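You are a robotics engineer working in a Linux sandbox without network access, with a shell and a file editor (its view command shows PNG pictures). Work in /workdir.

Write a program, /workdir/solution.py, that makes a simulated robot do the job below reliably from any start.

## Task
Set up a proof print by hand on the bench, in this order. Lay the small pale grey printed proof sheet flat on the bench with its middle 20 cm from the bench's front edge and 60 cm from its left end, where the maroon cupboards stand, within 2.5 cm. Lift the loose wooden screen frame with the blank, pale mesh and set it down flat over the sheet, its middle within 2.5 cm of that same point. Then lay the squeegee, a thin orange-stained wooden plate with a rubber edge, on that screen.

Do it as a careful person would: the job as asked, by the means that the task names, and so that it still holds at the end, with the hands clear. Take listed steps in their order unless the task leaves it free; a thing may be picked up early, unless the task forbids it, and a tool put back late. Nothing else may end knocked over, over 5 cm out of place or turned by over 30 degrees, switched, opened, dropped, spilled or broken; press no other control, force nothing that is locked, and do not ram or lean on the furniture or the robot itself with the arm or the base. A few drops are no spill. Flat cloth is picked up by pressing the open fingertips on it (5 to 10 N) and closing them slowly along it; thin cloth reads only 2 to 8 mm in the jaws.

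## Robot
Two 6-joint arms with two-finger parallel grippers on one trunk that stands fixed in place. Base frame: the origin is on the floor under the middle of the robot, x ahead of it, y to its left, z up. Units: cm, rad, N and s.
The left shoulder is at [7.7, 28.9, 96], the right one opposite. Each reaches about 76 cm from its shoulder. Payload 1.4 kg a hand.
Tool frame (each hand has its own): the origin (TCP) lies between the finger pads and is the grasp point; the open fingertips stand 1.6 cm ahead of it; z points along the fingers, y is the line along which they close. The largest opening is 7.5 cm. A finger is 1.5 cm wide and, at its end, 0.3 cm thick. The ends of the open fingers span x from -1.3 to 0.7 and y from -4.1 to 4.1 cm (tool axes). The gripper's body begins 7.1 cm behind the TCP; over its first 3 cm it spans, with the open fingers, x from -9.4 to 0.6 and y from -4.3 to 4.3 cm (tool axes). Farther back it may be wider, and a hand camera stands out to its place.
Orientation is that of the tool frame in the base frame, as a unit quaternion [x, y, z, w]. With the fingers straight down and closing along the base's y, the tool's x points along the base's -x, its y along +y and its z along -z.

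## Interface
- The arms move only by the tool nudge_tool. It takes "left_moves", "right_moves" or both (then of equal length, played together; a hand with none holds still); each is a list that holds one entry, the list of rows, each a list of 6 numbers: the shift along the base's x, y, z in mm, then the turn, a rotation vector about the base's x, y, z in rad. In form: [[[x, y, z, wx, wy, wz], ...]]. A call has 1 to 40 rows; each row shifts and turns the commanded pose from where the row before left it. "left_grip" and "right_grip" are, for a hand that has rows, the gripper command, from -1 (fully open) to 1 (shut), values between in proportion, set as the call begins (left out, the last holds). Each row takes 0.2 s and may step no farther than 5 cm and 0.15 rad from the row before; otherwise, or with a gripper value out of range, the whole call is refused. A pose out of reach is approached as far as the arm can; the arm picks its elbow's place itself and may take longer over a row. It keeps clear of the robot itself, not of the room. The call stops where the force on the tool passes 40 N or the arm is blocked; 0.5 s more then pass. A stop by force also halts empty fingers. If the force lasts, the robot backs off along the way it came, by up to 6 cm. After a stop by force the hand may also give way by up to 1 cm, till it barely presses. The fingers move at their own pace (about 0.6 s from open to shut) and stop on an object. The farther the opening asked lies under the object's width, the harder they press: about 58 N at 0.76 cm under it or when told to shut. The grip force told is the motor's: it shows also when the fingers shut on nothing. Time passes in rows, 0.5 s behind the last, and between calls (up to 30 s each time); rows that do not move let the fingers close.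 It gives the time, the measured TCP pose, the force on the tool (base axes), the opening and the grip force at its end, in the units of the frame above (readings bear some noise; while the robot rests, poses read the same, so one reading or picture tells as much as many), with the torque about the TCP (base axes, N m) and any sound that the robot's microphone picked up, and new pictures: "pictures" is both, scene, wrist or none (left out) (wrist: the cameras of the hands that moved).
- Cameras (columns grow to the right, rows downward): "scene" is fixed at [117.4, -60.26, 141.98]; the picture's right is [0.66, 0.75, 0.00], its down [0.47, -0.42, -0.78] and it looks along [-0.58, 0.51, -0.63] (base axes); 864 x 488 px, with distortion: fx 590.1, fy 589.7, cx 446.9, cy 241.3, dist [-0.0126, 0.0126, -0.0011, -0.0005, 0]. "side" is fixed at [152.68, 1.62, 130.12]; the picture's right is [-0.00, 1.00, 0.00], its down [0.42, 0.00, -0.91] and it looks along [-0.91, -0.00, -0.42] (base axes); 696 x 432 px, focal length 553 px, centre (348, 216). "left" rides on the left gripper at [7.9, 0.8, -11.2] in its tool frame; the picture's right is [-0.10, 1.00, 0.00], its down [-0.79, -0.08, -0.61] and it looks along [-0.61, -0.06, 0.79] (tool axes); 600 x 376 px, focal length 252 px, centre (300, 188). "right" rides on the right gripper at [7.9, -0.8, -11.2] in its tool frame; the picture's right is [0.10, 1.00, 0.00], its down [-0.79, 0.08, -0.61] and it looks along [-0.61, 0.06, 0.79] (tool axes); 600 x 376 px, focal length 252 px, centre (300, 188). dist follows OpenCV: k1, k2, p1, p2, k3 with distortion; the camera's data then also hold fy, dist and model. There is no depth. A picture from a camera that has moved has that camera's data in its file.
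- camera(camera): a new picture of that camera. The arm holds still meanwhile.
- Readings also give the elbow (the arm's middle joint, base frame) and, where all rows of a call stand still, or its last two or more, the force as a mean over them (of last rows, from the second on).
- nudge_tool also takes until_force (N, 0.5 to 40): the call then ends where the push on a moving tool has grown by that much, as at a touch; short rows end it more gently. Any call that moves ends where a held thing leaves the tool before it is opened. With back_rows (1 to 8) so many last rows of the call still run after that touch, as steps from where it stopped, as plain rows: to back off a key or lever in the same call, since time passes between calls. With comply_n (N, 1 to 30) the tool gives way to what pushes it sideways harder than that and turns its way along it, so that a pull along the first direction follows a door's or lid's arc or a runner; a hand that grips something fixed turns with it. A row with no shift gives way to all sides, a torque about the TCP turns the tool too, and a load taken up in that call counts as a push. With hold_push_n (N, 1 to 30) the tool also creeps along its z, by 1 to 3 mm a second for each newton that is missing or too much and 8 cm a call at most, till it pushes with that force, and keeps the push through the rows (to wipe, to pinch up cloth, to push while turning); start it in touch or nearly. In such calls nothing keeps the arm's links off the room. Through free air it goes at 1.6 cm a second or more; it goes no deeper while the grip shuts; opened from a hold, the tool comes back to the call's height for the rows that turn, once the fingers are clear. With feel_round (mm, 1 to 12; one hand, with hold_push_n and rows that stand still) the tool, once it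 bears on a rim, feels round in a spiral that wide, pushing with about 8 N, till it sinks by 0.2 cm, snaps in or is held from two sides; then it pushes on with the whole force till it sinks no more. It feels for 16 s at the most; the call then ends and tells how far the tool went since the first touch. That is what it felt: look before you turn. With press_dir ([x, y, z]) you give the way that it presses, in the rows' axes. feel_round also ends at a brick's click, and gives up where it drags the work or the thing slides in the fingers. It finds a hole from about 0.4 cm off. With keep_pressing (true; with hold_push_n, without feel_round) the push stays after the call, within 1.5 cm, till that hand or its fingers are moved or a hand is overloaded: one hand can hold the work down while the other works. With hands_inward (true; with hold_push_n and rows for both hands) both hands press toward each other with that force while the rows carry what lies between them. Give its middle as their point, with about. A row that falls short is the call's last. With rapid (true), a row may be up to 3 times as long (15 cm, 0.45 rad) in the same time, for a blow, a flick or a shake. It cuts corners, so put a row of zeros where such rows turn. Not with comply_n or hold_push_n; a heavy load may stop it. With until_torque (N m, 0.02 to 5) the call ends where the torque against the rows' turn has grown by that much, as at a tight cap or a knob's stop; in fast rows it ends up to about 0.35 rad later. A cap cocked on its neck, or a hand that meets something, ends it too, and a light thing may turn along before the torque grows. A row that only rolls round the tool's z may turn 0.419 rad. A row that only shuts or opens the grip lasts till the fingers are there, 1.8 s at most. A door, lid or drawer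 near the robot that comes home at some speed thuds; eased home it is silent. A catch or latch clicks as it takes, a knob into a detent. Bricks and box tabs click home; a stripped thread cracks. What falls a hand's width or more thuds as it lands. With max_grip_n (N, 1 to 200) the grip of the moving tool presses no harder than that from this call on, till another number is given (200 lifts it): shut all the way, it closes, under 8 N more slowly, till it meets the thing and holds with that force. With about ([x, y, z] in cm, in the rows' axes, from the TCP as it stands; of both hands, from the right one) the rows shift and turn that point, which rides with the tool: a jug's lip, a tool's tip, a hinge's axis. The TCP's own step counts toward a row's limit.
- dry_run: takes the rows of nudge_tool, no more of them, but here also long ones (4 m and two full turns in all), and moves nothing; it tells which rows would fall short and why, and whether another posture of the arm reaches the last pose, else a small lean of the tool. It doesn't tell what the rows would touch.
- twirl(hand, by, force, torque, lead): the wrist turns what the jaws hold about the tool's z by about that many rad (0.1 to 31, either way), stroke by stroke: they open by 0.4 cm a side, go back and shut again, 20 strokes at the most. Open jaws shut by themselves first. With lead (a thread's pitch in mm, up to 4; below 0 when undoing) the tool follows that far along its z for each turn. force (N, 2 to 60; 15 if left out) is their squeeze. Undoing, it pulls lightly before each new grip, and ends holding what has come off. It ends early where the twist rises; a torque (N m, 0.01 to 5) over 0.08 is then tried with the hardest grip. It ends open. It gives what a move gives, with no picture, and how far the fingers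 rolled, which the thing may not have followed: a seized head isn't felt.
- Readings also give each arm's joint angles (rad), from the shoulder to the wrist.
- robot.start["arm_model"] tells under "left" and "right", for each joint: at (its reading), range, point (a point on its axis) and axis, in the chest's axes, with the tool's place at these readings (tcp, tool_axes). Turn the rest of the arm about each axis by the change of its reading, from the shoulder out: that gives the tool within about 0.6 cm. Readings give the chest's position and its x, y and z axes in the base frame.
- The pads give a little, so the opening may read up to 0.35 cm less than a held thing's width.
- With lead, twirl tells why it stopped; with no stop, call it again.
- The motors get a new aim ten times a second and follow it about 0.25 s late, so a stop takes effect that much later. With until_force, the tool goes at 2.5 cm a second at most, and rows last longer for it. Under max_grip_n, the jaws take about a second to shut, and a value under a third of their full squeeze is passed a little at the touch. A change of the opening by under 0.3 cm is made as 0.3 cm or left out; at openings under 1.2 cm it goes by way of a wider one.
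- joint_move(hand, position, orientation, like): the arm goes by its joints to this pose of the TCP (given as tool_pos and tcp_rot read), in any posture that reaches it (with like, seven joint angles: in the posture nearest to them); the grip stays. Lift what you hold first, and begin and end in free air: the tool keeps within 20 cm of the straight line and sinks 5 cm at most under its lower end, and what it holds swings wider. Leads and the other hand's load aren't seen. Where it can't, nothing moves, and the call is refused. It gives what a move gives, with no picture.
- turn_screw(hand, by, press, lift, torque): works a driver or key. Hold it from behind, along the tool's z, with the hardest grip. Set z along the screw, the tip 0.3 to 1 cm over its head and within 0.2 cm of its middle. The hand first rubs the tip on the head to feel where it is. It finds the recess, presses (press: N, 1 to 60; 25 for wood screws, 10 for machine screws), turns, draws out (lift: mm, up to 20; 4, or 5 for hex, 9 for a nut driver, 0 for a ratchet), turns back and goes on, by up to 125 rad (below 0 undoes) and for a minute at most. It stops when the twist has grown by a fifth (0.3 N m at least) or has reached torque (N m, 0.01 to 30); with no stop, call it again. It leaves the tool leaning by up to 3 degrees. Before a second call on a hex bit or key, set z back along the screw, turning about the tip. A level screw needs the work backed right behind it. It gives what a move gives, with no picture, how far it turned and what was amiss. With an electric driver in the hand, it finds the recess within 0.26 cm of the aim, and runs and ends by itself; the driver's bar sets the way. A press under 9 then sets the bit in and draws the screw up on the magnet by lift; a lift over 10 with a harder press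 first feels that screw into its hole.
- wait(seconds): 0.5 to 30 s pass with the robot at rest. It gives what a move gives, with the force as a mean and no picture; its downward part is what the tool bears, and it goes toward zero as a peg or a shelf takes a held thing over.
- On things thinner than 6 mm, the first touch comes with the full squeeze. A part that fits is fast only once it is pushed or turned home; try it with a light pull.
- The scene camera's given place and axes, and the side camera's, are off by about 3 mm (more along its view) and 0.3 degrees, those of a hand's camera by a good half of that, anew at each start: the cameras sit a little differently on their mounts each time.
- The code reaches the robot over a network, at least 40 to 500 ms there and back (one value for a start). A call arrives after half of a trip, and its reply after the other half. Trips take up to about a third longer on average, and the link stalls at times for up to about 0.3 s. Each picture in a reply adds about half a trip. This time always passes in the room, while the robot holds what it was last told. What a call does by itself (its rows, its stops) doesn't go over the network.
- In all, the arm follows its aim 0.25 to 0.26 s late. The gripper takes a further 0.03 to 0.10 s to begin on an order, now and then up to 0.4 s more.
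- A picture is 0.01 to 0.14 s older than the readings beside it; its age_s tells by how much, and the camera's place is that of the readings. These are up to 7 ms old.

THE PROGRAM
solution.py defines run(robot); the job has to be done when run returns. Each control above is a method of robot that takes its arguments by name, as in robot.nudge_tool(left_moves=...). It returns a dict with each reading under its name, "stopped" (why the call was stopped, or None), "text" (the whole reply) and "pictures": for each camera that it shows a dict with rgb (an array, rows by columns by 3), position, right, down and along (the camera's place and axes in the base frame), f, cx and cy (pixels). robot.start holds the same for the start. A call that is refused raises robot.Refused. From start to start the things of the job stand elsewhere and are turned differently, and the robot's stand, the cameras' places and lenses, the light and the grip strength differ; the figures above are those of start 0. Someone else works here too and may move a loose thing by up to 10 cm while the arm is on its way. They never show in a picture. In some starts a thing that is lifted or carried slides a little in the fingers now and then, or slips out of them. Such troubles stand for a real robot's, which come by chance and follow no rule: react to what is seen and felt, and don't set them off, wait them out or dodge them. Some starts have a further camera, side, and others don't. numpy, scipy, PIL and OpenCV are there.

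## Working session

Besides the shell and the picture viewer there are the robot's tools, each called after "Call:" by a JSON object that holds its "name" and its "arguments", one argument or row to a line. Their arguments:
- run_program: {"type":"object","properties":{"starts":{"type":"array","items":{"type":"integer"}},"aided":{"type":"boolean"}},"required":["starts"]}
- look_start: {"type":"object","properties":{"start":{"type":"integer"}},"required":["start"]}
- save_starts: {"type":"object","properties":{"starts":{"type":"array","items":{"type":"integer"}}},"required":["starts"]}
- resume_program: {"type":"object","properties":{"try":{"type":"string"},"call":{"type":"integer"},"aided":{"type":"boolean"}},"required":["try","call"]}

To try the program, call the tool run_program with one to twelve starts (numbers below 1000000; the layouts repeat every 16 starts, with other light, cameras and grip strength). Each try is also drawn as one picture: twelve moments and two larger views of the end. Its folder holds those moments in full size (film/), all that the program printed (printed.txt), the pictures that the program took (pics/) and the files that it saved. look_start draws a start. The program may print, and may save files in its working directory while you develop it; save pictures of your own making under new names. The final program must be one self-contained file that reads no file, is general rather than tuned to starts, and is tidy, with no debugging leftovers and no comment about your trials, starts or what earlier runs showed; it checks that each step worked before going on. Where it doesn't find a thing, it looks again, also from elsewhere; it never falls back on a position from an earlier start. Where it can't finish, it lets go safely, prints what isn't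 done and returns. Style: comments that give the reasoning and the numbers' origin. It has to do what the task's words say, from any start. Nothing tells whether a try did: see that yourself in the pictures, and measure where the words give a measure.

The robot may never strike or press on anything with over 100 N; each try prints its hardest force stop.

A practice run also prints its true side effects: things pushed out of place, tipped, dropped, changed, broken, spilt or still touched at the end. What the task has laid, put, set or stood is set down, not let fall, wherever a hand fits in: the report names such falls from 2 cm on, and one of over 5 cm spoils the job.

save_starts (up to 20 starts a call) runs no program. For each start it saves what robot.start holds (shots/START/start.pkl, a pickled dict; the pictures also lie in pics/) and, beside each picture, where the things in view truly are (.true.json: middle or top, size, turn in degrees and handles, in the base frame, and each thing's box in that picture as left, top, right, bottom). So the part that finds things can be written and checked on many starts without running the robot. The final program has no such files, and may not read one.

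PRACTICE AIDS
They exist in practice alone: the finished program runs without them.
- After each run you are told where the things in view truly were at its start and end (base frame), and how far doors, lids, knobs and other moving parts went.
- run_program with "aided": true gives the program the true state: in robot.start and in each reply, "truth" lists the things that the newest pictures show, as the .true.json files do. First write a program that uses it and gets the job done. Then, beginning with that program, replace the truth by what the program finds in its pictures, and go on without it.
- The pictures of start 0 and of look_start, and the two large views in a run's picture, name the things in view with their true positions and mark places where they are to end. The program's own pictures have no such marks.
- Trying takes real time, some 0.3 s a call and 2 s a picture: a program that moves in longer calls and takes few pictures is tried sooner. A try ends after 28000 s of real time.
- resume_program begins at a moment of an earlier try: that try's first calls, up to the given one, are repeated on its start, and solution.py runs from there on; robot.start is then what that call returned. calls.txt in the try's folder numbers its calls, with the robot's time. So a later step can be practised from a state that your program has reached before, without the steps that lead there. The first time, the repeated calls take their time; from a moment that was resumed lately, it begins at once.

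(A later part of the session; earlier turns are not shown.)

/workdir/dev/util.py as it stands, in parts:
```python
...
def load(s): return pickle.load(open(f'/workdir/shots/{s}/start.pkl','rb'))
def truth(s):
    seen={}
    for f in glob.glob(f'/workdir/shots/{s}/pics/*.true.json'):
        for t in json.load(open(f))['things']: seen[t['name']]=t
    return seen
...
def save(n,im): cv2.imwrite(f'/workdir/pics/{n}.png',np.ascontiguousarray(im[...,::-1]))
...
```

View /workdir/pics/a.png

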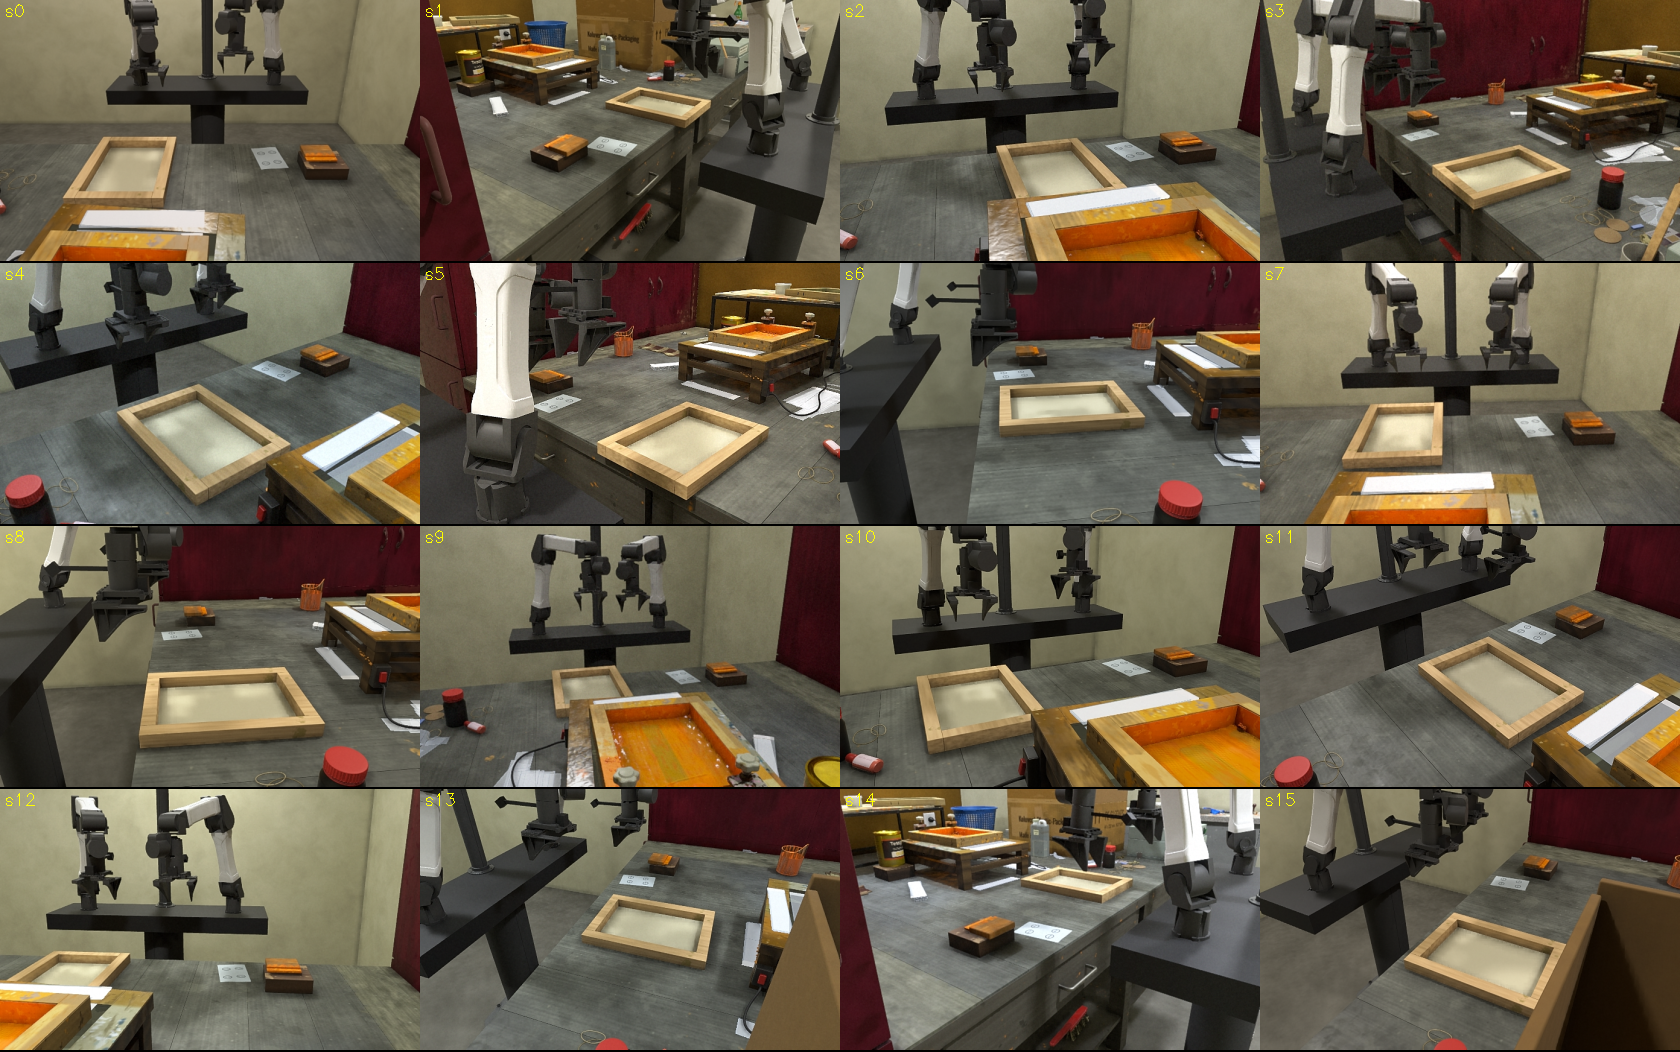

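```bash
cd /workdir; cat > dev/p_arm.py <<'E'
import cv2
import numpy as np
from scipy.spatial.transform import Rotation

BENCH_Z = 75.0
UP = np.array([0.0, 0.0, 1.0])


class Stuck(Exception):
    """The job cannot go on."""


class Retry(Exception):
    """This attempt at a step has failed; the step begins again with a new look."""


def spin(vector):
    return cv2.Rodrigues(np.asarray(vector, float))[0]


def spin_of(matrix):
    return Rotation.from_matrix(matrix).as_rotvec()


def heading(yaw):
    return np.array([np.cos(yaw), np.sin(yaw), 0.0])


def wrap(angle, period=2 * np.pi):
    return (angle + period / 2) % period - period / 2


def hand_axes(yaw, pitch, roll=0.0):
    down = np.diag([-1.0, 1.0, -1.0])
    return spin(UP * yaw) @ spin([0, -np.radians(pitch), 0]) @ down @ spin(UP * np.radians(roll))


class Arm:
    def __init__(self, link, side):
        self.link, self.side = link, side
        start = link.robot.start
        model = start["arm_model"][side]
        chest, origin = np.array(start["chest axes"]).T, np.array(start["chest position"])
        self.joints = [i for i, (low, high) in enumerate(model["range"]) if high > low]
        self.home = np.array(model["at"])[self.joints]
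        self.limits = np.array(model["range"])[self.joints]
        self.points = np.array(model["point"])[self.joints] @ chest.T + origin
        self.axes = np.array(model["axis"])[self.joints] @ chest.T
        self.tcp = chest @ model["tcp"] + origin
        self.tool = spin(spin_of(chest @ np.array(model["tool_axes"]).T))
        self.offset, self.skew = np.zeros(3), np.eye(3)
        self.aim = self.pose

    def forward(self, angles):
        turn, shift, points, axes = np.eye(3), np.zeros(3), [], []
        for point, axis, angle in zip(self.points, self.axes, angles - self.home):
            points.append(turn @ point + shift)
            axes.append(turn @ axis)
            step = spin(axis * angle)
            shift, turn = shift + turn @ (point - step @ point), turn @ step
        return turn @ self.tcp + shift, turn @ self.tool, np.array(points), np.array(axes)

    def solve(self, place, axes):
        angles = self.home.copy()
        for _ in range(40):
            tcp, tool, points, joint_axes = self.forward(angles)
            miss = np.r_[place - tcp, 20 * cv2.Rodrigues(axes @ tool.T)[0].ravel()]
            if np.linalg.norm(miss) < 0.05:
                return angles
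            jacobian = np.vstack([np.cross(joint_axes, tcp - points).T, 20 * joint_axes.T])
            step = jacobian.T @ np.linalg.solve(jacobian @ jacobian.T + np.eye(6), miss)
            angles = np.clip(angles + step * min(1, 0.4 / np.abs(step).max()), *self.limits.T)
        return None

    def reaches(self, place, axes, elbow=0.85):
        angles = self.solve(place, axes)
        if angles is None or angles[2] < elbow:
            return False
        return min((angles - self.limits[:, 0]).min(), (self.limits[:, 1] - angles).min()) > 0.1

    def read(self, name):
        return self.link.readings[f"{self.side}_{name}"]

    @property
    def pose(self):
        axes = Rotation.from_quat(self.read("tcp_rot")).as_matrix()
        return np.array(self.read("tool_pos")) + self.offset, self.skew @ axes

    @property
    def width(self):
        return self.read("gripper_width")

    def nudge(self, shift=(0, 0, 0), turn=(0, 0, 0), step=2.5, rest=0, width=None, **options):
        shift, turn = np.asarray(shift, float), np.asarray(turn, float)
        count = int(np.ceil(max(1, np.linalg.norm(shift) / step, np.linalg.norm(turn) / min(0.1, 0.05 * step))))
        count = min(count, 40 - rest)
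        rows = [np.r_[shift * 10, turn].__truediv__(count).tolist()] * count + [[0.0] * 6] * rest
        options[f"{self.side}_moves"] = [rows]
        if width is not None:
            options[f"{self.side}_grip"] = float(np.clip(1 - width / 3.75, -1, 1))
        reply = self.link.readings = self.link.robot.nudge_tool(**options)
        self.aim = self.aim[0] + shift, spin(turn) @ self.aim[1]
        LOG(self, shift, turn, reply)
        if reply["stopped"]:
            self.aim = self.pose
            raise Retry(reply["stopped"])

    def steer(self, place, axes, **options):
        self.nudge(place - self.aim[0], spin_of(axes @ self.aim[1].T), **options)

    def move(self, place, axes, within=0.3, tries=3, **options):
        for attempt in range(tries):
            now, now_axes = self.pose
            shift, turn = place - now, spin_of(axes @ now_axes.T)
            if attempt and max(np.linalg.norm(shift), 20 * np.linalg.norm(turn)) < within:
                break
            self.nudge(shift, turn, **options)

    def rise(self, height):
        place, axes = self.pose
        if place[2] < height - 1:
            self.move(np.r_[place[:2], height], axes, within=1.5)

    def park(self):
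        self.rise(BENCH_Z + 12)
        side = 1 if self.side == "left" else -1
        self.move(np.array([27.0, 34.0 * side, 98.0]), hand_axes(0, 0), tries=1, step=4, width=7.5)


class Link:
    def __init__(self, robot):
        self.robot, self.readings = robot, robot.start
E
cat > dev/p_truth.py <<'E'
import pickle
_log=open('log.txt','w')
def LOG(arm,shift,turn,r):
    p,R=arm.pose
    print(f"{r['t']:6.1f} {arm.side[0]} d={np.round(shift,1)} a={np.degrees(np.linalg.norm(turn)):.1f} -> p={p.round(2)} z={R[:,2].round(2)} aim-p={(arm.aim[0]-p).round(1)} F={arm.read('wrist_force')} w={arm.width} q3={arm.read('joint angles')[3]} {r['stopped'] or ''}",file=_log,flush=True)
NAMES={'proof sheet':'sheet','blank spare screen':'frame','stained squeegee':'squeegee','wooden offcut':'block'}
class Eyes:
    def __init__(s,link,arms):
        s.link,s.arms=link,arms; s.pose={}; s.n=0
    def take(s,cam,tag):
        r=s.link.robot.camera(camera=cam)
        s.n+=1
        pickle.dump(dict(cam=cam,tag=tag,pic=r['pictures'][cam],truth=r['truth'],readings={k:v for k,v in s.link.readings.items() if k not in('pictures','truth')}),open(f'look_{s.n:03d}_{cam}_{tag}.pkl','wb'))
        for t in r['truth']:
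            if t['name']=='front bench strip': s.pose['bench']=np.array([t['top'][0]-12.5,t['top'][1]+64,75,0,0,0])
            if t['name'] in NAMES:
                n=NAMES[t['name']]
                if n=='sheet':
                    c=np.array(t['own_corners']); d=c[3]-c[0]; yaw=np.arctan2(d[1],d[0])
                else: yaw=np.radians(t['yaw']+(0 if n=='frame' else 90))
                s.pose[n]=np.r_[t['centre'],0,0,yaw]
                if n in tag: print('   ',tag,cam,n,t['centre'],round(np.degrees(yaw)),t.get('tilt'),t.get('foot_top_z'),file=_log,flush=True)
    def survey(s):
        s.take('scene','survey');s.take('left','survey');s.take('right','survey')
    def look(s,name,arm=None,held=False):
        tag=name+('held' if held else '')
        s.take('scene',tag)
        if arm: s.take(arm.side,tag)
        return s.pose[name].copy()
E
cat > dev/p_job.py <<'E'

SHEET = np.array([14.0, 8.8, 0.0])
FRAME = np.array([36.2, 26.0, 3.2])
BAR = 3.2
SQUEEGEE = np.array([8.9, 9.2, 1.7])
BLOCK = np.array([11.0, 12.5, 4.0])


def outline(pose, size):
    corners = np.array([[1, 1], [-1, 1], [-1, -1], [1, -1]]) * size[:2] / 2
    return corners @ spin(UP * pose[5])[:2, :2].T + pose[:2]


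def gap(first, second):
    """Least distance between two convex outlines along any edge's normal; negative where they overlap."""
    best = -np.inf
    for shape in (first, second):
        for edge in np.roll(shape, 1, axis=0) - shape:
            normal = np.array([edge[1], -edge[0]]) / np.linalg.norm(edge)
            a, b = first @ normal, second @ normal
            best = max(best, a.min() - b.max(), b.min() - a.max())
    return best


class Job:
    def __init__(self, robot):
        self.link = Link(robot)
        self.left, self.right = self.arms = Arm(self.link, "left"), Arm(self.link, "right")
        self.eyes = Eyes(self.link, self.arms)

    def on_bench(self, from_front, from_left):
        bench = self.eyes.pose["bench"]
        return bench[:3] + spin(UP * bench[5]) @ [from_front, -from_left, 0]

    def survey(self):
        self.right.move(np.array([33.0, -18.0, 101.0]), hand_axes(0, 12), tries=1, step=4)
        self.left.move(np.array([33.0, 46.0, 101.0]), hand_axes(0, 15), tries=1, step=4)
        self.eyes.survey()
        self.right.park()
        self.goal = self.on_bench(20, 60)

    def least_pitch(self, arm, places, yaw, pitches=range(10, 41, 5)):
        for pitch in pitches:
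            if all(arm.reaches(place, hand_axes(yaw, pitch)) for place in places):
                return pitch
        raise Stuck("out of reach")

    def approach(self, arm, name, plan, width):
        pose = self.eyes.pose[name].copy()
        for _ in range(4):
            place, axes = plan(pose)
            arm.move(place, axes, within=0.6, width=width)
            before, pose = pose, self.eyes.look(name, arm)
            if np.linalg.norm(pose[:2] - before[:2]) < 1.5:
                return pose
            print(name,'moved',before[:3],pose[:3],pose[5])
        raise Retry("keeps moving")

    def slide_sheet(self):
        arm = self.left
        def contact(pose):
            along = heading(wrap(pose[5], np.pi))
            tip = np.r_[pose[:2], BENCH_Z] - 3 * along
            shift = np.r_[self.goal[:2] - pose[:2], 0]
            pitch = self.least_pitch(arm, [tip + 1.6 * UP, tip + shift + 1.6 * UP], 0)
            axes = hand_axes(0, pitch)
            return tip - axes @ [0.7, 0, 1.6], axes, shift
        arm.rise(BENCH_Z + 10)
        pose = self.approach(arm, "sheet", lambda p: (contact(p)[0] + 9 * UP, contact(p)[1]), 3.0)
        place, axes, shift = contact(pose)
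        arm.move(place + 1.0 * UP, axes)
        arm.aim = arm.pose
        arm.nudge(-3.0 * UP, step=0.5, rest=2)
        self.eyes.look('sheet')
        arm.nudge(shift, step=0.6, rest=2)
        self.eyes.look('sheet',arm)
        arm.nudge(6 * UP, step=1)
        arm.rise(BENCH_Z + 10)

    def lay_sheet(self):
        for attempt in range(5):
            sheet = self.eyes.look("sheet")
            miss = np.linalg.norm(sheet[:2] - self.goal[:2])
            print('sheet miss', (sheet[:2] - self.goal[:2]).round(1))
            if miss < 0.8:
                return
            frame = self.eyes.look("frame")
            there = np.r_[self.goal, sheet[3:]]
            if gap(outline(there, SHEET), outline(frame, FRAME)) < 1.5:
                self.carry_frame(*self.plan_rest(frame))
            self.slide_sheet()

    def frame_grip(self, pose, grip):
        back, side, pitch = grip
        yaw = wrap(pose[5], np.pi)
        place = np.r_[pose[:2], BENCH_Z + 2.6] + spin(UP * yaw) @ [-back, side * (FRAME[1] - BAR) / 2, 0]
        return place, hand_axes(yaw, pitch)

    def find_grip(self, arm, source, target):
        side = 1 if arm is self.left else -1
        for back in (0, 2, 4):
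            for pitch in (10, 20, 30, 35):
                poses = [self.frame_grip(pose, (back, side, pitch)) for pose in (source, target)]
                if all(arm.reaches(place + rise * UP, axes, 0.9) for place, axes in poses for rise in (0, 6)):
                    return back, side, pitch
        return None

    def plan_rest(self, frame):
        yaw = self.eyes.pose["bench"][5]
        final = np.r_[self.goal, 0, 0, yaw]
        for from_front in (20, 17, 14, 11, 9):
            rest = np.r_[self.on_bench(from_front, 60 + 22), 0, 0, yaw]
            if self.find_grip(self.left, rest, final):
                for arm in self.arms:
                    grip = self.find_grip(arm, frame, rest)
                    if grip:
                        return arm, grip, rest
        raise Stuck("the frame is out of reach")

    def carry_frame(self, arm, grip, target):
        print('carry', arm.side, grip, target[:2])
        for other in self.arms:
            if other is not arm:
                other.park()
        def hover(pose):
            place, axes = self.frame_grip(pose, grip)
            return place + 9 * UP - 3 * heading(wrap(pose[5], np.pi)), axes
        arm.rise(BENCH_Z + 12)
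        pose = self.approach(arm, "frame", hover, 7.5)
        place, axes = self.frame_grip(pose, grip)
        arm.move(place + 3.5 * UP, axes, within=0.6)
        arm.move(place, axes, step=1)
        arm.aim = arm.pose
        arm.nudge(rest=4, width=0, max_grip_n=200)
        if not BAR - 0.6 < arm.width < BAR + 0.5:
            raise Stuck("missed the bar")
        arm.move(place + 4 * UP, axes, within=0.8, tries=4, step=1)
        self.eyes.look('frame', arm, held=True)
        place, axes = self.frame_grip(target, grip)
        arm.move(place + 4 * UP, axes, within=0.8, step=1.5)
        arm.move(place + 2 * UP, axes, within=0.4, step=1)
        self.eyes.look('frame', arm, held=True)
        arm.steer(place - 0.7 * UP, axes, step=0.4, rest=2)
        self.eyes.look('frame', held=True)
        arm.nudge(rest=3, width=7.0)
        arm.move(place + 5 * UP, axes, within=1, step=1)
        arm.move(place + 10 * UP - 3 * heading(0), axes, tries=1)

    def set_frame(self):
        final = np.r_[self.goal, 0, 0, self.eyes.pose["bench"][5]]
        for attempt in range(5):
            frame = self.eyes.look("frame")
            print('frame miss', (frame[:2] - self.goal[:2]).round(1))
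            if np.linalg.norm(frame[:2] - self.goal[:2]) < 1.2:
                return
            grip = self.find_grip(self.left, frame, final)
            if grip:
                self.carry_frame(self.left, grip, final)
            else:
                self.carry_frame(*self.plan_rest(frame))

    def lay_squeegee(self):
        arm = self.left
        self.right.park()
        def hook(pose):
            yaw = wrap(pose[5], np.pi / 2)
            tip = np.r_[pose[:2], BENCH_Z + 4.25] + heading(yaw) * (SQUEEGEE[0] / 2 + 1.3)
            axes = hand_axes(yaw, self.least_pitch(arm, [tip + 1.6 * UP], yaw))
            return tip - axes @ [0.7, 0, 1.6], axes
        arm.rise(BENCH_Z + 14)
        self.eyes.look('squeegee')
        pose = self.approach(arm, "squeegee", lambda p: (hook(p)[0] + 8 * UP - 7 * heading(0), hook(p)[1]), 4.0)
        place, axes = hook(pose)
        yaw = wrap(pose[5], np.pi / 2)
        ahead = heading(yaw)
        arm.move(place + 3 * UP, axes)
        arm.move(place, axes, step=0.7)
        self.eyes.look('squeegee', arm)
        arm.move(place - 2.2 * ahead, axes, step=0.3)
        arm.move(place - 1.9 * ahead + 4 * UP, axes, tries=1, step=1)
        arm.move(place + 7 * UP - 8 * ahead, axes, tries=1)
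        pose = self.eyes.look('squeegee', arm)
        edge = np.r_[pose[:2], BENCH_Z + 4.85] - ahead * SQUEEGEE[0] / 2
        for pitch in range(72, 49, -2):
            axes = hand_axes(yaw, pitch, -90)
            place = edge + 0.6 * ahead
            ready = place - 4 * axes[:, 2]
            if arm.reaches(place, axes) and arm.reaches(ready, axes):
                break
        print('pitch', pitch, 'overhang', self.eyes.pose['block'][0] - 5.5 - edge[0])
        arm.move(ready + 7 * UP, hand_axes(yaw, pitch - 15, -60), tries=1)
        arm.move(ready, axes, width=4.5)
        self.eyes.look('squeegee', arm)
        arm.move(place, axes, step=0.5)
        self.eyes.look('squeegee', arm)
        arm.nudge(rest=6, width=0, max_grip_n=10)
        arm.nudge(4 * UP, step=0.3)
        arm.nudge(rest=2, width=0, max_grip_n=200)
        height = BENCH_Z + 5.5 + 8.5 * np.cos(np.radians(pitch))
        arm.move(np.r_[place[:2], height], axes, tries=2, step=1)
        self.eyes.look('squeegee', arm, held=True)
        frame = self.eyes.pose['frame']
        yaw = wrap(frame[5], np.pi)
        ahead = heading(yaw)
        axes = hand_axes(yaw, 64, -90)
        place = np.r_[frame[:2], BENCH_Z + 3.7] + spin(UP * yaw) @ [0, -1.0, 0]
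        arm.move(np.r_[place[:2], height], axes, tries=2, step=1.5)
        arm.move(place + 2 * UP, axes, step=1)
        self.eyes.look('squeegee', arm, held=True)
        arm.move(place, axes, step=0.4, tries=2)
        arm.nudge(rest=2, width=2.8)
        arm.nudge(rest=2, width=4.2)
        self.eyes.look('squeegee', held=True)
        arm.move(place - 3.2 * ahead, axes, step=0.3, tries=2)
        arm.move(place - 4.2 * ahead + 3 * UP, axes, step=1, tries=1)
        arm.move(place - 8 * ahead + 12 * UP, hand_axes(yaw, 30, -30), tries=1)
        self.eyes.look('squeegee', arm)
        arm.park()
        self.eyes.look('squeegee')


def run(robot):
    np.set_printoptions(suppress=True, linewidth=200)
    job = Job(robot)
    try:
        job.survey()
        job.lay_sheet()
        job.set_frame()
        job.lay_squeegee()
    except (Retry, Stuck) as e:
        print('FAILED', e)
        job.eyes.look('sheet frame squeegee'.split()[1], job.left)
E
cat dev/p_arm.py dev/p_truth.py dev/p_job.py > solution.py
cat > dev/plan_test.py <<'E'
import sys,os;sys.path.insert(0,'/workdir/dev');sys.path.insert(0,'/workdir');os.chdir('/tmp')
from util import *
import solution as S,time
class R: pass
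for s in range(16):
    r=R();r.start=load(s);j=S.Job(r);T=truth(s);t=T['front bench strip']['top']
    j.eyes.pose['bench']=np.array([t[0]-12.5,t[1]+64,75,0,0,0]);j.goal=j.on_bench(20,60)
    f=np.r_[T['blank spare screen']['centre'],0,0,0];fin=np.r_[j.goal,0,0,0];t0=time.time()
    a,g,rest=j.plan_rest(f)
    print(s,f[:2],j.goal[:2],'direct',j.find_grip(j.left,f,fin),j.find_grip(j.right,f,fin),'rest',a.side,g,rest[:2],j.find_grip(j.left,rest,fin),round(time.time()-t0,1))
E
python3 dev/plan_test.py
```

```text
0 [ 63.5 -23.7] [65. 11.] direct None None rest right (0, -1, 30) [ 59. -11.] (4, 1, 35) 0.3
1 [54.2 -7.8] [60. 21.] direct (0, 1, 30) None rest left (0, 1, 35) [60. -1.] (0, 1, 35) 0.1
2 [60.3  3.4] [60. 21.] direct (0, 1, 30) None rest left (0, 1, 35) [60. -1.] (0, 1, 35) 0.1
3 [ 55.8 -25.1] [60. 16.] direct None None rest right (0, -1, 30) [60. -6.] (2, 1, 35) 0.2
4 [ 60.3 -11.6] [55. 21.] direct None None rest right (0, -1, 30) [55. -1.] (0, 1, 20) 0.1
5 [ 55.6 -26.2] [60. 11.] direct None (4, -1, 35) rest right (0, -1, 30) [ 60. -11.] (4, 1, 35) 0.2
6 [ 58.4 -11. ] [55. 11.] direct (2, 1, 35) (0, -1, 35) rest left (2, 1, 35) [ 55. -11.] (0, 1, 35) 0.1
7 [ 47.9 -16.9] [55. 16.] direct (0, 1, 30) (4, -1, 35) rest left (0, 1, 30) [55. -6.] (0, 1, 30) 0.1
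8 [ 58.7 -24.2] [60. 16.] direct None None rest right (0, -1, 30) [60. -6.] (2, 1, 35) 0.2
9 [ 56.5 -12.8] [60. 16.] direct (2, 1, 35) None rest left (2, 1, 35) [60. -6.] (2, 1, 35) 0.2
10 [ 54. -25.] [55. 16.] direct None (4, -1, 35) rest right (0, -1, 20) [55. -6.] (0, 1, 30) 0.2
11 [60.3 -4.1] [55. 16.] direct (0, 1, 35) (4, -1, 35) rest left (0, 1, 35) [55. -6.] (0, 1, 30) 0.1
12 [ 56.7 -15.9] [55. 21.] direct None None rest right (0, -1, 20) [55. -1.] (0, 1, 20) 0.1
13 [59.9 -1.5] [55. 21.] direct (0, 1, 35) None rest left (0, 1, 35) [55. -1.] (0, 1, 20) 0.1
14 [ 60.9 -17.6] [55. 16.] direct None (4, -1, 35) rest right (0, -1, 30) [55. -6.] (0, 1, 30) 0.2
15 [ 62.  -26.1] [60. 11.] direct None (4, -1, 35) rest right (0, -1, 30) [ 60. -11.] (4, 1, 35) 0.2
```

Call:
{"name": "run_program", "arguments": {
  "starts": [0,2,12],
  "aided": true
}}

```text
start 0: the program ran to its end; ended at 151 s after 130 calls; force stops 0; side effects: none; picture: runs/008_start0/film.png
truly, at the start (base frame, cm): proof sheet middle [55.0, 21.0, 75.1], its own corners [[47.5, 24.5, 75.0], [48.6, 15.8, 75.0], [62.5, 17.5, 75.0], [61.4, 26.2, 75.0]], 100% lying open; front bench strip top [57.5, 7.0, 75.0], turned -90.0 degrees; blank spare screen middle [63.5, -23.7, 76.6], turned 0.0 degrees; stained squeegee middle [60.9, 35.0, 79.8], turned -90.0 degrees
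truly, at the end (base frame, cm): proof sheet middle [64.8, 11.2, 75.0], its own corners [[57.4, 14.9, 75.0], [58.2, 6.1, 75.0], [72.2, 7.4, 75.0], [71.4, 16.2, 75.0]], 100% lying open; front bench strip top [57.5, 7.0, 75.0], turned -90.0 degrees; blank spare screen middle [64.4, 10.7, 76.6], turned -2.0 degrees; stained squeegee middle [68.4, 9.9, 76.1], turned -90.0 degrees; wooden offcut middle [63.0, 36.0, 77.0], turned -90.0 degrees
truly, parts that move: left bench drawer slides from 0 (shut) to 320 (open) mm: 0 at the start, 0 to 0 on the way, 0 at the end; press lamp switch turns from -12 (shut) to 12 (open) degrees: -12 at the start, -12 to -12 on the way, -12 at the end
sheet miss [-10.  10.]
sheet miss [-0.2  0.2]
frame miss [ -1.5 -34.7]
carry right (0, -1, 30) [ 59. -11.]
frame miss [ -6.3 -22.2]
carry left (4, 1, 35) [65. 11.]
frame miss [-0.6 -0.3]
pitch 72 overhang 3.0500000000000043

start 2: the program ran to its end; ended at 159 s after 143 calls; force stops 0; side effects: none; picture: runs/008_start2/film.png
truly, at the start (base frame, cm): proof sheet middle [50.0, 31.0, 75.1], its own corners [[42.5, 34.5, 75.0], [43.6, 25.8, 75.0], [57.5, 27.5, 75.0], [56.4, 36.2, 75.0]], 100% lying open; front bench strip top [52.5, 17.0, 75.0], turned -90.0 degrees; blank spare screen middle [60.3, 3.4, 76.6], turned 0.0 degrees; stained squeegee middle [55.9, 45.0, 79.8], turned -90.0 degrees; wooden offcut middle [58.0, 46.0, 77.0], turned -90.0 degrees
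truly, at the end (base frame, cm): proof sheet middle [60.0, 21.5, 75.0], its own corners [[52.5, 24.9, 75.0], [53.7, 16.2, 75.0], [67.6, 18.1, 75.0], [66.3, 26.9, 75.0]], 100% lying open; front bench strip top [52.5, 17.0, 75.0], turned -90.0 degrees; blank spare screen middle [59.6, 21.0, 76.6], turned 1.0 degrees; stained squeegee middle [63.5, 19.4, 76.1], turned -92.0 degrees; wooden offcut middle [58.0, 46.0, 77.0], turned -90.0 degrees; rubber band middle [63.2, -42.4, 75.2]; rubber band middle [60.1, -51.9, 75.2]
truly, parts that move: left bench drawer slides from 0 (shut) to 320 (open) mm: 0 at the start, 0 to 0 on the way, 0 at the end
sheet miss [-10.  10.]
carry left (0, 1, 35) [60. -1.]
sheet miss [-0.5  0.7]
sheet miss [0.  0.5]
frame miss [ -0.5 -21.9]
carry left (0, 1, 30) [60. 21.]
frame miss [-0.4  0. ]
pitch 72 overhang 2.8500000000000014

start 12: the program ran to its end; ended at 190 s after 163 calls; force stops 0; side effects: none; picture: runs/008_start12/film.png
truly, at the start (base frame, cm): proof sheet middle [45.0, 31.0, 75.1], its own corners [[37.5, 34.5, 75.0], [38.6, 25.8, 75.0], [52.5, 27.5, 75.0], [51.4, 36.2, 75.0]], 100% lying open; front bench strip top [47.5, 17.0, 75.0], turned -90.0 degrees; blank spare screen middle [56.7, -15.9, 76.6], turned 0.0 degrees; stained squeegee middle [50.9, 45.0, 79.8], turned -90.0 degrees; wooden offcut middle [53.0, 46.0, 77.0], turned -90.0 degrees; left bench drawer middle [52.5, 28.5, 59.6], slid to 0.0 (shut 0.0, open 32.0); rubber band middle [58.2, -42.5, 75.2]
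truly, at the end (base frame, cm): proof sheet middle [55.0, 21.7, 75.0], its own corners [[47.3, 24.8, 75.0], [48.9, 16.1, 75.0], [62.7, 18.7, 75.0], [61.0, 27.4, 75.0]], 100% lying open; front bench strip top [47.5, 17.0, 75.0], turned -90.0 degrees; blank spare screen middle [54.6, 20.8, 76.6], turned 0.0 degrees; stained squeegee middle [57.1, 20.0, 76.1], turned -89.0 degrees; wooden offcut middle [52.9, 45.9, 77.0], turned -90.0 degrees; rubber band middle [58.2, -42.5, 75.2]; rubber band middle [59.9, -45.1, 75.1]; cardboard disc middle [53.8, -59.6, 75.1], turned -90.0 degrees; red jar lid middle [65.8, -50.2, 84.5], turned -90.0 degrees
truly, parts that move: left bench drawer slides from 0 (shut) to 320 (open) mm: 0 at the start, 0 to 0 on the way, 0 at the end; press lamp switch turns from -12 (shut) to 12 (open) degrees: -12 at the start, -12 to -12 on the way, -12 at the end
sheet miss [-10.  10.]
sheet miss [-0.2  1.2]
sheet miss [0. 1.]
sheet miss [0.  0.7]
frame miss [  1.7 -36.9]
carry right (0, -1, 20) [55. -1.]
frame miss [  0.2 -22.7]
carry left (0, 1, 30) [55. 21.]
frame miss [-0.3 -0.2]
pitch 72 overhang 3.75
```

```bash
cd /workdir; ls runs/008_start12 | head -8; find runs/008_start12 -name log.txt; cut -c1-150 $(find runs/008_start12 -name log.txt) | sed 's/ \+/ /g; s/ q3=.*//' | sed -n '4,32p;78,135p'
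```

```text
calls.txt
film
film.png
log.txt
look_001_scene_survey.pkl
look_002_left_survey.pkl
look_003_right_survey.pkl
look_004_scene_sheet.pkl
runs/008_start12/log.txt
 sheet scene sheet [45.0, 31.0, 75.1] 7 None None
 frame scene frame [56.7, -15.9, 76.6] 0 0 [75.0, 78.2]
 9.3 l d=[ 9.5 -15.3 -15.4] a=5.0 -> p=[42.1 30.74 85.72] z=[ 0.17 -0.01 -0.98] aim-p=[ 0.4 -0. -0.1] F=[-3.4, 1.0, 0.5] w=3.02
 sheet scene sheet [45.0, 31.0, 75.1] 7 None None
 sheet left sheet [45.0, 31.0, 75.1] 7 None None
 11.3 l d=[ 0.3 -0.1 -8. ] a=0.8 -> p=[43.08 30.63 78.11] z=[ 0.19 -0. -0.98] aim-p=[-0.2 -0. -0.5] F=[-0.4, 0.0, 3.1] w=3.02
 12.2 l d=[-0.6 0. -0.4] a=0.7 -> p=[42.39 30.61 77.61] z=[ 0.17 0. -0.99] aim-p=[-0.2 -0. -0.4] F=[0.1, 0.0, 1.3] w=3.02
 14.4 l d=[-0. -0. -3.] a=0.0 -> p=[42.39 30.61 76.72] z=[ 0.17 0. -0.98] aim-p=[ 0. 0. -2.1] F=[-4.5, 1.2, 16.2] w=3.0
 sheet scene sheet [45.0, 31.0, 75.0] 7 None None
 20.6 l d=[ 10. -10. 0.] a=0.0 -> p=[52.3 21.3 76.8] z=[ 0.17 0.02 -0.99] aim-p=[ 0.1 -0.7 -2.2] F=[-6.7, 3.2, 9.2] w=3.0
 sheet scene sheet [54.8, 22.2, 75.0] 10 None None
 sheet left sheet [54.8, 22.2, 75.0] 10 None None
 22.9 l d=[0. 0. 6.] a=0.0 -> p=[51.81 20.88 79.18] z=[ 0.15 0.02 -0.99] aim-p=[ 0.6 -0.3 1.4] F=[-0.5, 0.4, -3.1] w=3.02
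 24.2 l d=[0. 0. 5.8] a=0.0 -> p=[51.91 20.95 84.99] z=[ 0.15 0.02 -0.99] aim-p=[ 0.5 -0.3 1.4] F=[-5.9, 2.2, -2.6] w=3.02
 sheet scene sheet [54.8, 22.2, 75.1] 11 None None
 frame scene frame [56.7, -15.9, 76.6] 0 0 [75.0, 78.2]
 25.6 l d=[0.4 0.7 0.7] a=2.0 -> p=[52.37 21.07 85.94] z=[ 0.18 -0. -0.98] aim-p=[0.4 0.2 1.2] F=[5.2, -1.0, 0.7] w=3.02
 26.5 l d=[-0.1 0.6 -0.2] a=0.2 -> p=[52.37 21.69 85.81] z=[ 0.18 -0. -0.98] aim-p=[0.3 0.2 1.1] F=[6.0, -1.8, 0.7] w=3.02
 sheet scene sheet [54.8, 22.2, 75.1] 11 None None
 sheet left sheet [54.8, 22.2, 75.1] 11 None None
 28.4 l d=[-0.1 -0. -8.1] a=0.2 -> p=[52.51 21.55 78.96] z=[ 0.2 -0.01 -0.98] aim-p=[ 0. 0.3 -0.2] F=[4.4, -1.0, 0.1] w=3.02
 29.3 l d=[-0.2 0.1 -1.3] a=1.6 -> p=[52.03 21.69 77.38] z=[ 0.17 0. -0.99] aim-p=[0.3 0.2 0.1] F=[-0.4, -0.2, 1.3] w=3.02
 30.2 l d=[ 0.2 -0. 0.3] a=0.4 -> p=[52.23 21.67 77.66] z=[ 0.17 0. -0.99] aim-p=[0.3 0.2 0.2] F=[-2.0, 0.2, -0.5] w=3.02
 32.5 l d=[-0. -0. -3.] a=0.0 -> p=[52.4 21.61 76.81] z=[ 0.17 -0. -0.98] aim-p=[-0.2 0.1 -2.2] F=[-3.9, -0.1, 9.5] w=3.0
 sheet scene sheet [54.8, 22.2, 75.0] 11 None None
 34.4 l d=[ 0.2 -1.2 0. ] a=0.0 -> p=[52.51 21.16 76.81] z=[ 0.17 0. -0.99] aim-p=[-0.1 -0.7 -2.2] F=[-6.5, 3.0, 7.9] w=3.0
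 sheet scene sheet [55.0, 22.0, 75.0] 10 None None
 sheet left sheet [55.0, 22.0, 75.0] 10 None None
 36.8 l d=[0. 0. 6.] a=0.0 -> p=[52.1 20.85 79.49] z=[ 0.15 0.01 -0.99] aim-p=[ 0.3 -0.4 1.2] F=[0.6, -0.7, -1.4] w=3.02
 frame scene frame [55.2, -1.7, 76.6] -3 0 [75.0, 78.2]
 88.7 r d=[-25.4 -21.9 10. ] a=20.5 -> p=[ 26.97 -34.04 98.66] z=[ 0.01 -0.01 -1. ] aim-p=[0.1 0.1 0.6] F=[5.0, 0.3, 1.6] w=7.47
 92.3 l d=[ 25.5 -23.9 -12.3] a=28.9 -> p=[52.44 10.12 86.89] z=[ 0.49 -0.03 -0.87] aim-p=[ 0.3 -0.3 0. ] F=[-2.3, 1.8, -0.2] w=7.5
 frame scene frame [55.2, -1.7, 76.6] -3 0 [75.0, 78.2]
 frame left frame [55.2, -1.7, 76.6] -3 0 [75.0, 78.2]
 94.1 l d=[ 3.4 -0.4 -5.8] a=0.6 -> p=[55.71 9.25 81.09] z=[ 0.5 -0.03 -0.86] aim-p=[0.4 0.1 0. ] F=[-7.2, 3.2, 0.8] w=7.5
 95.6 l d=[ 0.1 0.4 -3.5] a=0.5 -> p=[56.23 9.59 78.03] z=[ 0.51 -0.03 -0.86] aim-p=[-0. 0.2 -0.4] F=[-4.9, 1.1, 1.3] w=7.5
 96.5 l d=[-0.4 0.1 -0.4] a=0.5 -> p=[56.03 9.68 77.69] z=[ 0.5 -0.03 -0.86] aim-p=[-0.2 0.2 -0.5] F=[0.5, -0.2, 3.0] w=7.5
 98.5 l d=[0. 0. 0.] a=0.0 -> p=[55.94 9.48 77.63] z=[ 0.5 -0.04 -0.87] aim-p=[0.1 0.2 0.1] F=[-1.9, 1.6, 3.9] w=3.02
 100.0 l d=[-0.1 0.2 4. ] a=1.0 -> p=[55.32 9.84 79.09] z=[ 0.48 -0.02 -0.88] aim-p=[0.6 0. 2.6] F=[1.7, -1.5, -5.1] w=3.0
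 101.3 l d=[ 0.5 -0.2 2.5] a=1.5 -> p=[54.94 10.65 80.47] z=[ 0.46 0.02 -0.89] aim-p=[ 1.4 -0.9 3.7] F=[-0.2, -0.2, -7.0] w=2.98
 102.4 l d=[ 0.9 -1. 1.1] a=3.8 -> p=[54.98 10.61 80.71] z=[ 0.47 0.02 -0.88] aim-p=[ 2.2 -1.8 4.6] F=[2.5, -0.3, -7.2] w=2.98
 103.4 l d=[ 0.8 -0.9 0.9] a=3.7 -> p=[55.65 10.03 81.32] z=[ 0.49 -0.01 -0.87] aim-p=[ 2.4 -2.2 4.9] F=[6.4, -3.4, -7.0] w=2.98
 frameheld scene frame [54.8, -0.8, 79.0] -3 5 [75.7, 82.2]
 frameheld left frame [54.8, -0.8, 79.0] -3 5 [75.7, 82.2]
 107.6 l d=[-0.6 22.4 0.3] a=3.4 -> p=[55.29 31.31 82.58] z=[ 0.5 -0.03 -0.86] aim-p=[ 2.1 -1.1 3.9] F=[5.3, 0.0, -5.9] w=2.98
 108.5 l d=[-0.3 1.1 -1. ] a=2.2 -> p=[55.06 32.02 82.08] z=[ 0.51 -0.02 -0.86] aim-p=[ 2. -0.7 3.4] F=[1.0, -0.3, -4.6] w=2.98
 109.7 l d=[-0.1 0.4 -2.5] a=1.2 -> p=[55.2 32.41 80.73] z=[ 0.52 -0. -0.85] aim-p=[ 1.8 -0.7 2.3] F=[-4.5, 0.2, -2.4] w=2.98
 110.8 l d=[-0.2 -0. -1.1] a=1.6 -> p=[54.66 32.54 79.36] z=[ 0.49 0. -0.87] aim-p=[ 2.2 -0.9 2.5] F=[-6.3, -0.8, -3.1] w=2.98
 111.9 l d=[ 0.3 -0.1 0.2] a=0.4 -> p=[55.09 32.53 79.57] z=[ 0.5 0. -0.87] aim-p=[ 2.1 -1. 2.5] F=[1.7, -1.0, -4.1] w=2.98
 frameheld scene frame [54.8, 21.0, 77.8] 0 3 [75.2, 80.5]
 frameheld left frame [54.8, 21.0, 77.8] 0 3 [75.2, 80.5]
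 116.5 l d=[-2.2 0.9 -5.2] a=5.8 -> p=[54.85 32.4 77.55] z=[ 0.5 -0.02 -0.87] aim-p=[ 0.1 0. -0.7] F=[-2.8, 0.7, 6.6] w=2.98
 frameheld scene frame [54.7, 20.8, 76.6] 0 0 [75.0, 78.2]
 119.5 l d=[0. 0. 0.] a=0.0 -> p=[54.84 32.47 77.71] z=[ 0.5 -0.02 -0.87] aim-p=[ 0.2 -0.1 -0.8] F=[0.3, -0.6, 0.1] w=6.97
 121.1 l d=[ 0.2 -0.1 4.9] a=1.6 -> p=[54.48 32.66 80.14] z=[ 0.47 0.02 -0.88] aim-p=[ 0.7 -0.3 1.6] F=[0.6, 0.7, -2.2] w=6.97
 122.4 l d=[ 0.5 -0.3 2.5] a=2.3 -> p=[54.96 32.53 82.51] z=[ 0.5 0.02 -0.87] aim-p=[ 0.7 -0.5 1.7] F=[-1.9, 0.3, -2.3] w=6.97
 123.7 l d=[-3. -0.1 5.1] a=1.2 -> p=[52.56 32.3 88.21] z=[ 0.52 -0. -0.86] aim-p=[ 0.2 -0.4 1.1] F=[6.9, 0.1, -0.6] w=6.97
 frame scene frame [54.7, 20.8, 76.6] 0 0 [75.0, 78.2]
 124.8 r d=[ 0.1 0. -0.7] a=0.9 -> p=[ 26.93 -33.96 98.35] z=[ 0.01 -0. -1. ] aim-p=[0.2 0. 0.3] F=[0.3, 1.6, 2.0] w=7.47
 squeegee scene squeegee [50.9, 45.0, 79.8] 0 0 [79.0, 80.7]
 126.9 l d=[-2.8 12.7 0.8] a=11.1 -> p=[49.49 44.85 89.51] z=[ 0.35 -0.01 -0.94] aim-p=[ 0.4 -0.2 0.6] F=[-10.5, -3.9, -1.3] w=3.98
 127.8 l d=[ 0.3 0.1 -0.5] a=0.5 -> p=[49.56 44.96 88.94] z=[ 0.34 -0.01 -0.94] aim-p=[ 0.6 -0.2 0.7] F=[-5.6, -2.5, -0.8] w=3.98
 squeegee scene squeegee [50.9, 45.0, 79.8] 0 0 [79.0, 80.7]
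 squeegee left squeegee [50.9, 45.0, 79.8] 0 0 [79.0, 80.7]
 129.8 l d=[ 7.2 0. -4.9] a=0.7 -> p=[56.96 45.35 84.26] z=[ 0.35 0. -0.94] aim-p=[ 0.4 -0.5 0.4] F=[-11.8, -3.3, -1.2] w=3.98
 130.6 l d=[-0.2 -0.4 -0.3] a=0.7 -> p=[56.95 45.1 84.13] z=[ 0.34 0. -0.94] aim-p=[ 0.2 -0.6 0.3] F=[-1.3, 1.4, 1.1] w=3.98
 132.3 l d=[-0.2 -0.1 -3.1] a=0.3 -> p=[56.79 44.86 81.31] z=[ 0.34 0. -0.94] aim-p=[ 0.2 -0.5 -0. ] F=[0.8, 1.0, 1.7] w=3.98
 133.2 l d=[-0. 0.1 -0.3] a=0.1 -> p=[56.82 44.97 81.06] z=[ 0.34 0. -0.94] aim-p=[ 0.2 -0.4 -0.1] F=[4.0, 2.1, 4.5] w=3.98
 squeegee scene squeegee [50.9, 45.0, 79.8] 0 0 [79.0, 80.7]
 squeegee left squeegee [50.9, 45.0, 79.8] 0 0 [79.0, 80.7]
 135.9 l d=[-2.3 0. -0.1] a=0.3 -> p=[56.14 45.06 81.18] z=[ 0.39 0.01 -0.92] aim-p=[-1.4 -0.5 -0.3] F=[8.4, 1.0, 1.5] w=3.98
 137.8 l d=[-1.6 -0.1 -0.2] a=3.1 -> p=[54.93 44.97 81.05] z=[ 0.36 -0. -0.93] aim-p=[-1.8 -0.5 -0.4] F=[0.7, -1.3, 2.1] w=3.98
 138.9 l d=[-0.4 0. -0.1] a=1.2 -> p=[54.26 44.86 81.02] z=[ 0.33 -0.01 -0.94] aim-p=[-1.5 -0.3 -0.4] F=[3.4, -1.4, 0.5] w=3.98
 140.6 l d=[0.6 0.1 4. ] a=0.8 -> p=[52.92 44.71 83.29] z=[ 0.26 -0.02 -0.96] aim-p=[ 0.4 -0. 1.3] F=[-1.2, -1.0, -1.5] w=3.98
 141.8 l d=[-4.2 0.3 4.7] a=5.0 -> p=[48.8 45.21 88. ] z=[ 0.34 0.01 -0.94] aim-p=[ 0.4 -0.3 1.3] F=[6.6, 2.1, -0.1] w=3.98
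 squeegee scene squeegee [48.1, 44.8, 79.8] -1 0 [79.0, 80.7]
 squeegee left squeegee [48.1, 44.8, 79.8] -1 0 [79.0, 80.7]
 145.6 l d=[-8.4 -0.4 0.1] a=69.2 -> p=[40.62 44.87 88.24] z=[ 0.83 0.01 -0.55] aim-p=[ 0.2 -0.3 1.2] F=[2.7, 1.0, 0.7] w=3.98
 147.5 l d=[-0.2 -0.1 -7.2] a=34.1 -> p=[40.38 44.77 81.56] z=[ 0.95 0.01 -0.3 ] aim-p=[ 0.3 -0.3 0.7] F=[0.4, -2.0, 5.2] w=4.47
 148.3 l d=[ 0.1 0. -0.5] a=0.6 -> p=[40.34 44.74 81.1 ] z=[ 0.95 0. -0.31] aim-p=[ 0.4 -0.2 0.7] F=[-0.1, -0.7, 1.1] w=4.47
 squeegee scene squeegee [48.1, 44.8, 79.8] -1 0 [79.0, 80.7]
 squeegee left squeegee [48.1, 44.8, 79.8] -1 0 [79.0, 80.7]
 151.3 l d=[ 3.9 0.1 -1.2] a=0.3 -> p=[44.26 45.11 80.13] z=[ 0.95 0. -0.3 ] aim-p=[ 0.4 -0.5 0.4] F=[-1.5, -0.3, 2.6] w=4.47
 152.2 l d=[-0. -0.3 -0.3] a=0.9 -> p=[44.36 44.96 80.11] z=[ 0.95 0. -0.3 ] aim-p=[ 0.3 -0.7 0.1] F=[-1.7, 0.5, 2.4] w=4.5
 153.1 l d=[-0.1 -0.2 -0.3] a=0.9 -> p=[44.41 44.91 80.1 ] z=[ 0.95 0. -0.3 ] aim-p=[ 0.1 -0.8 -0.1] F=[-1.5, 0.5, 3.4] w=4.5
 squeegee scene squeegee [48.1, 44.8, 79.8] -1 0 [79.0, 80.7]
 squeegee left squeegee [48.1, 44.8, 79.8] -1 0 [79.0, 80.7]
```

```bash
cd /workdir; python3 -c "
import sys;sys.path.insert(0,'dev')
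from util import *
ims=[]
for s in [0,12]:
  for f in ['002_left_survey','003_right_survey']:
    ims.append(pickle.load(open(f'runs/008_start{s}/look_{f}.pkl','rb'))['pic']['rgb'])
fs=sorted(glob.glob('runs/008_start0/look*_left_*.pkl'));print([f[-30:] for f in fs])
for i in [3,6,7,8,9]: ims.append(pickle.load(open(fs[i],'rb'))['pic']['rgb'])
save('a',np.vstack([np.hstack(ims[3*k:3*k+3]) for k in range(3)]))
"
```

```text
['tart0/look_002_left_survey.pkl', 'start0/look_007_left_sheet.pkl', 'start0/look_010_left_sheet.pkl', 'start0/look_022_left_frame.pkl', 't0/look_024_left_frameheld.pkl', 't0/look_026_left_frameheld.pkl', 'rt0/look_031_left_squeegee.pkl', 'rt0/look_033_left_squeegee.pkl', 'rt0/look_035_left_squeegee.pkl', 'rt0/look_037_left_squeegee.pkl', 'rt0/look_039_left_squeegee.pkl', 'look_041_left_squeegeeheld.pkl', 'look_043_left_squeegeeheld.pkl', 'rt0/look_046_left_squeegee.pkl']
```

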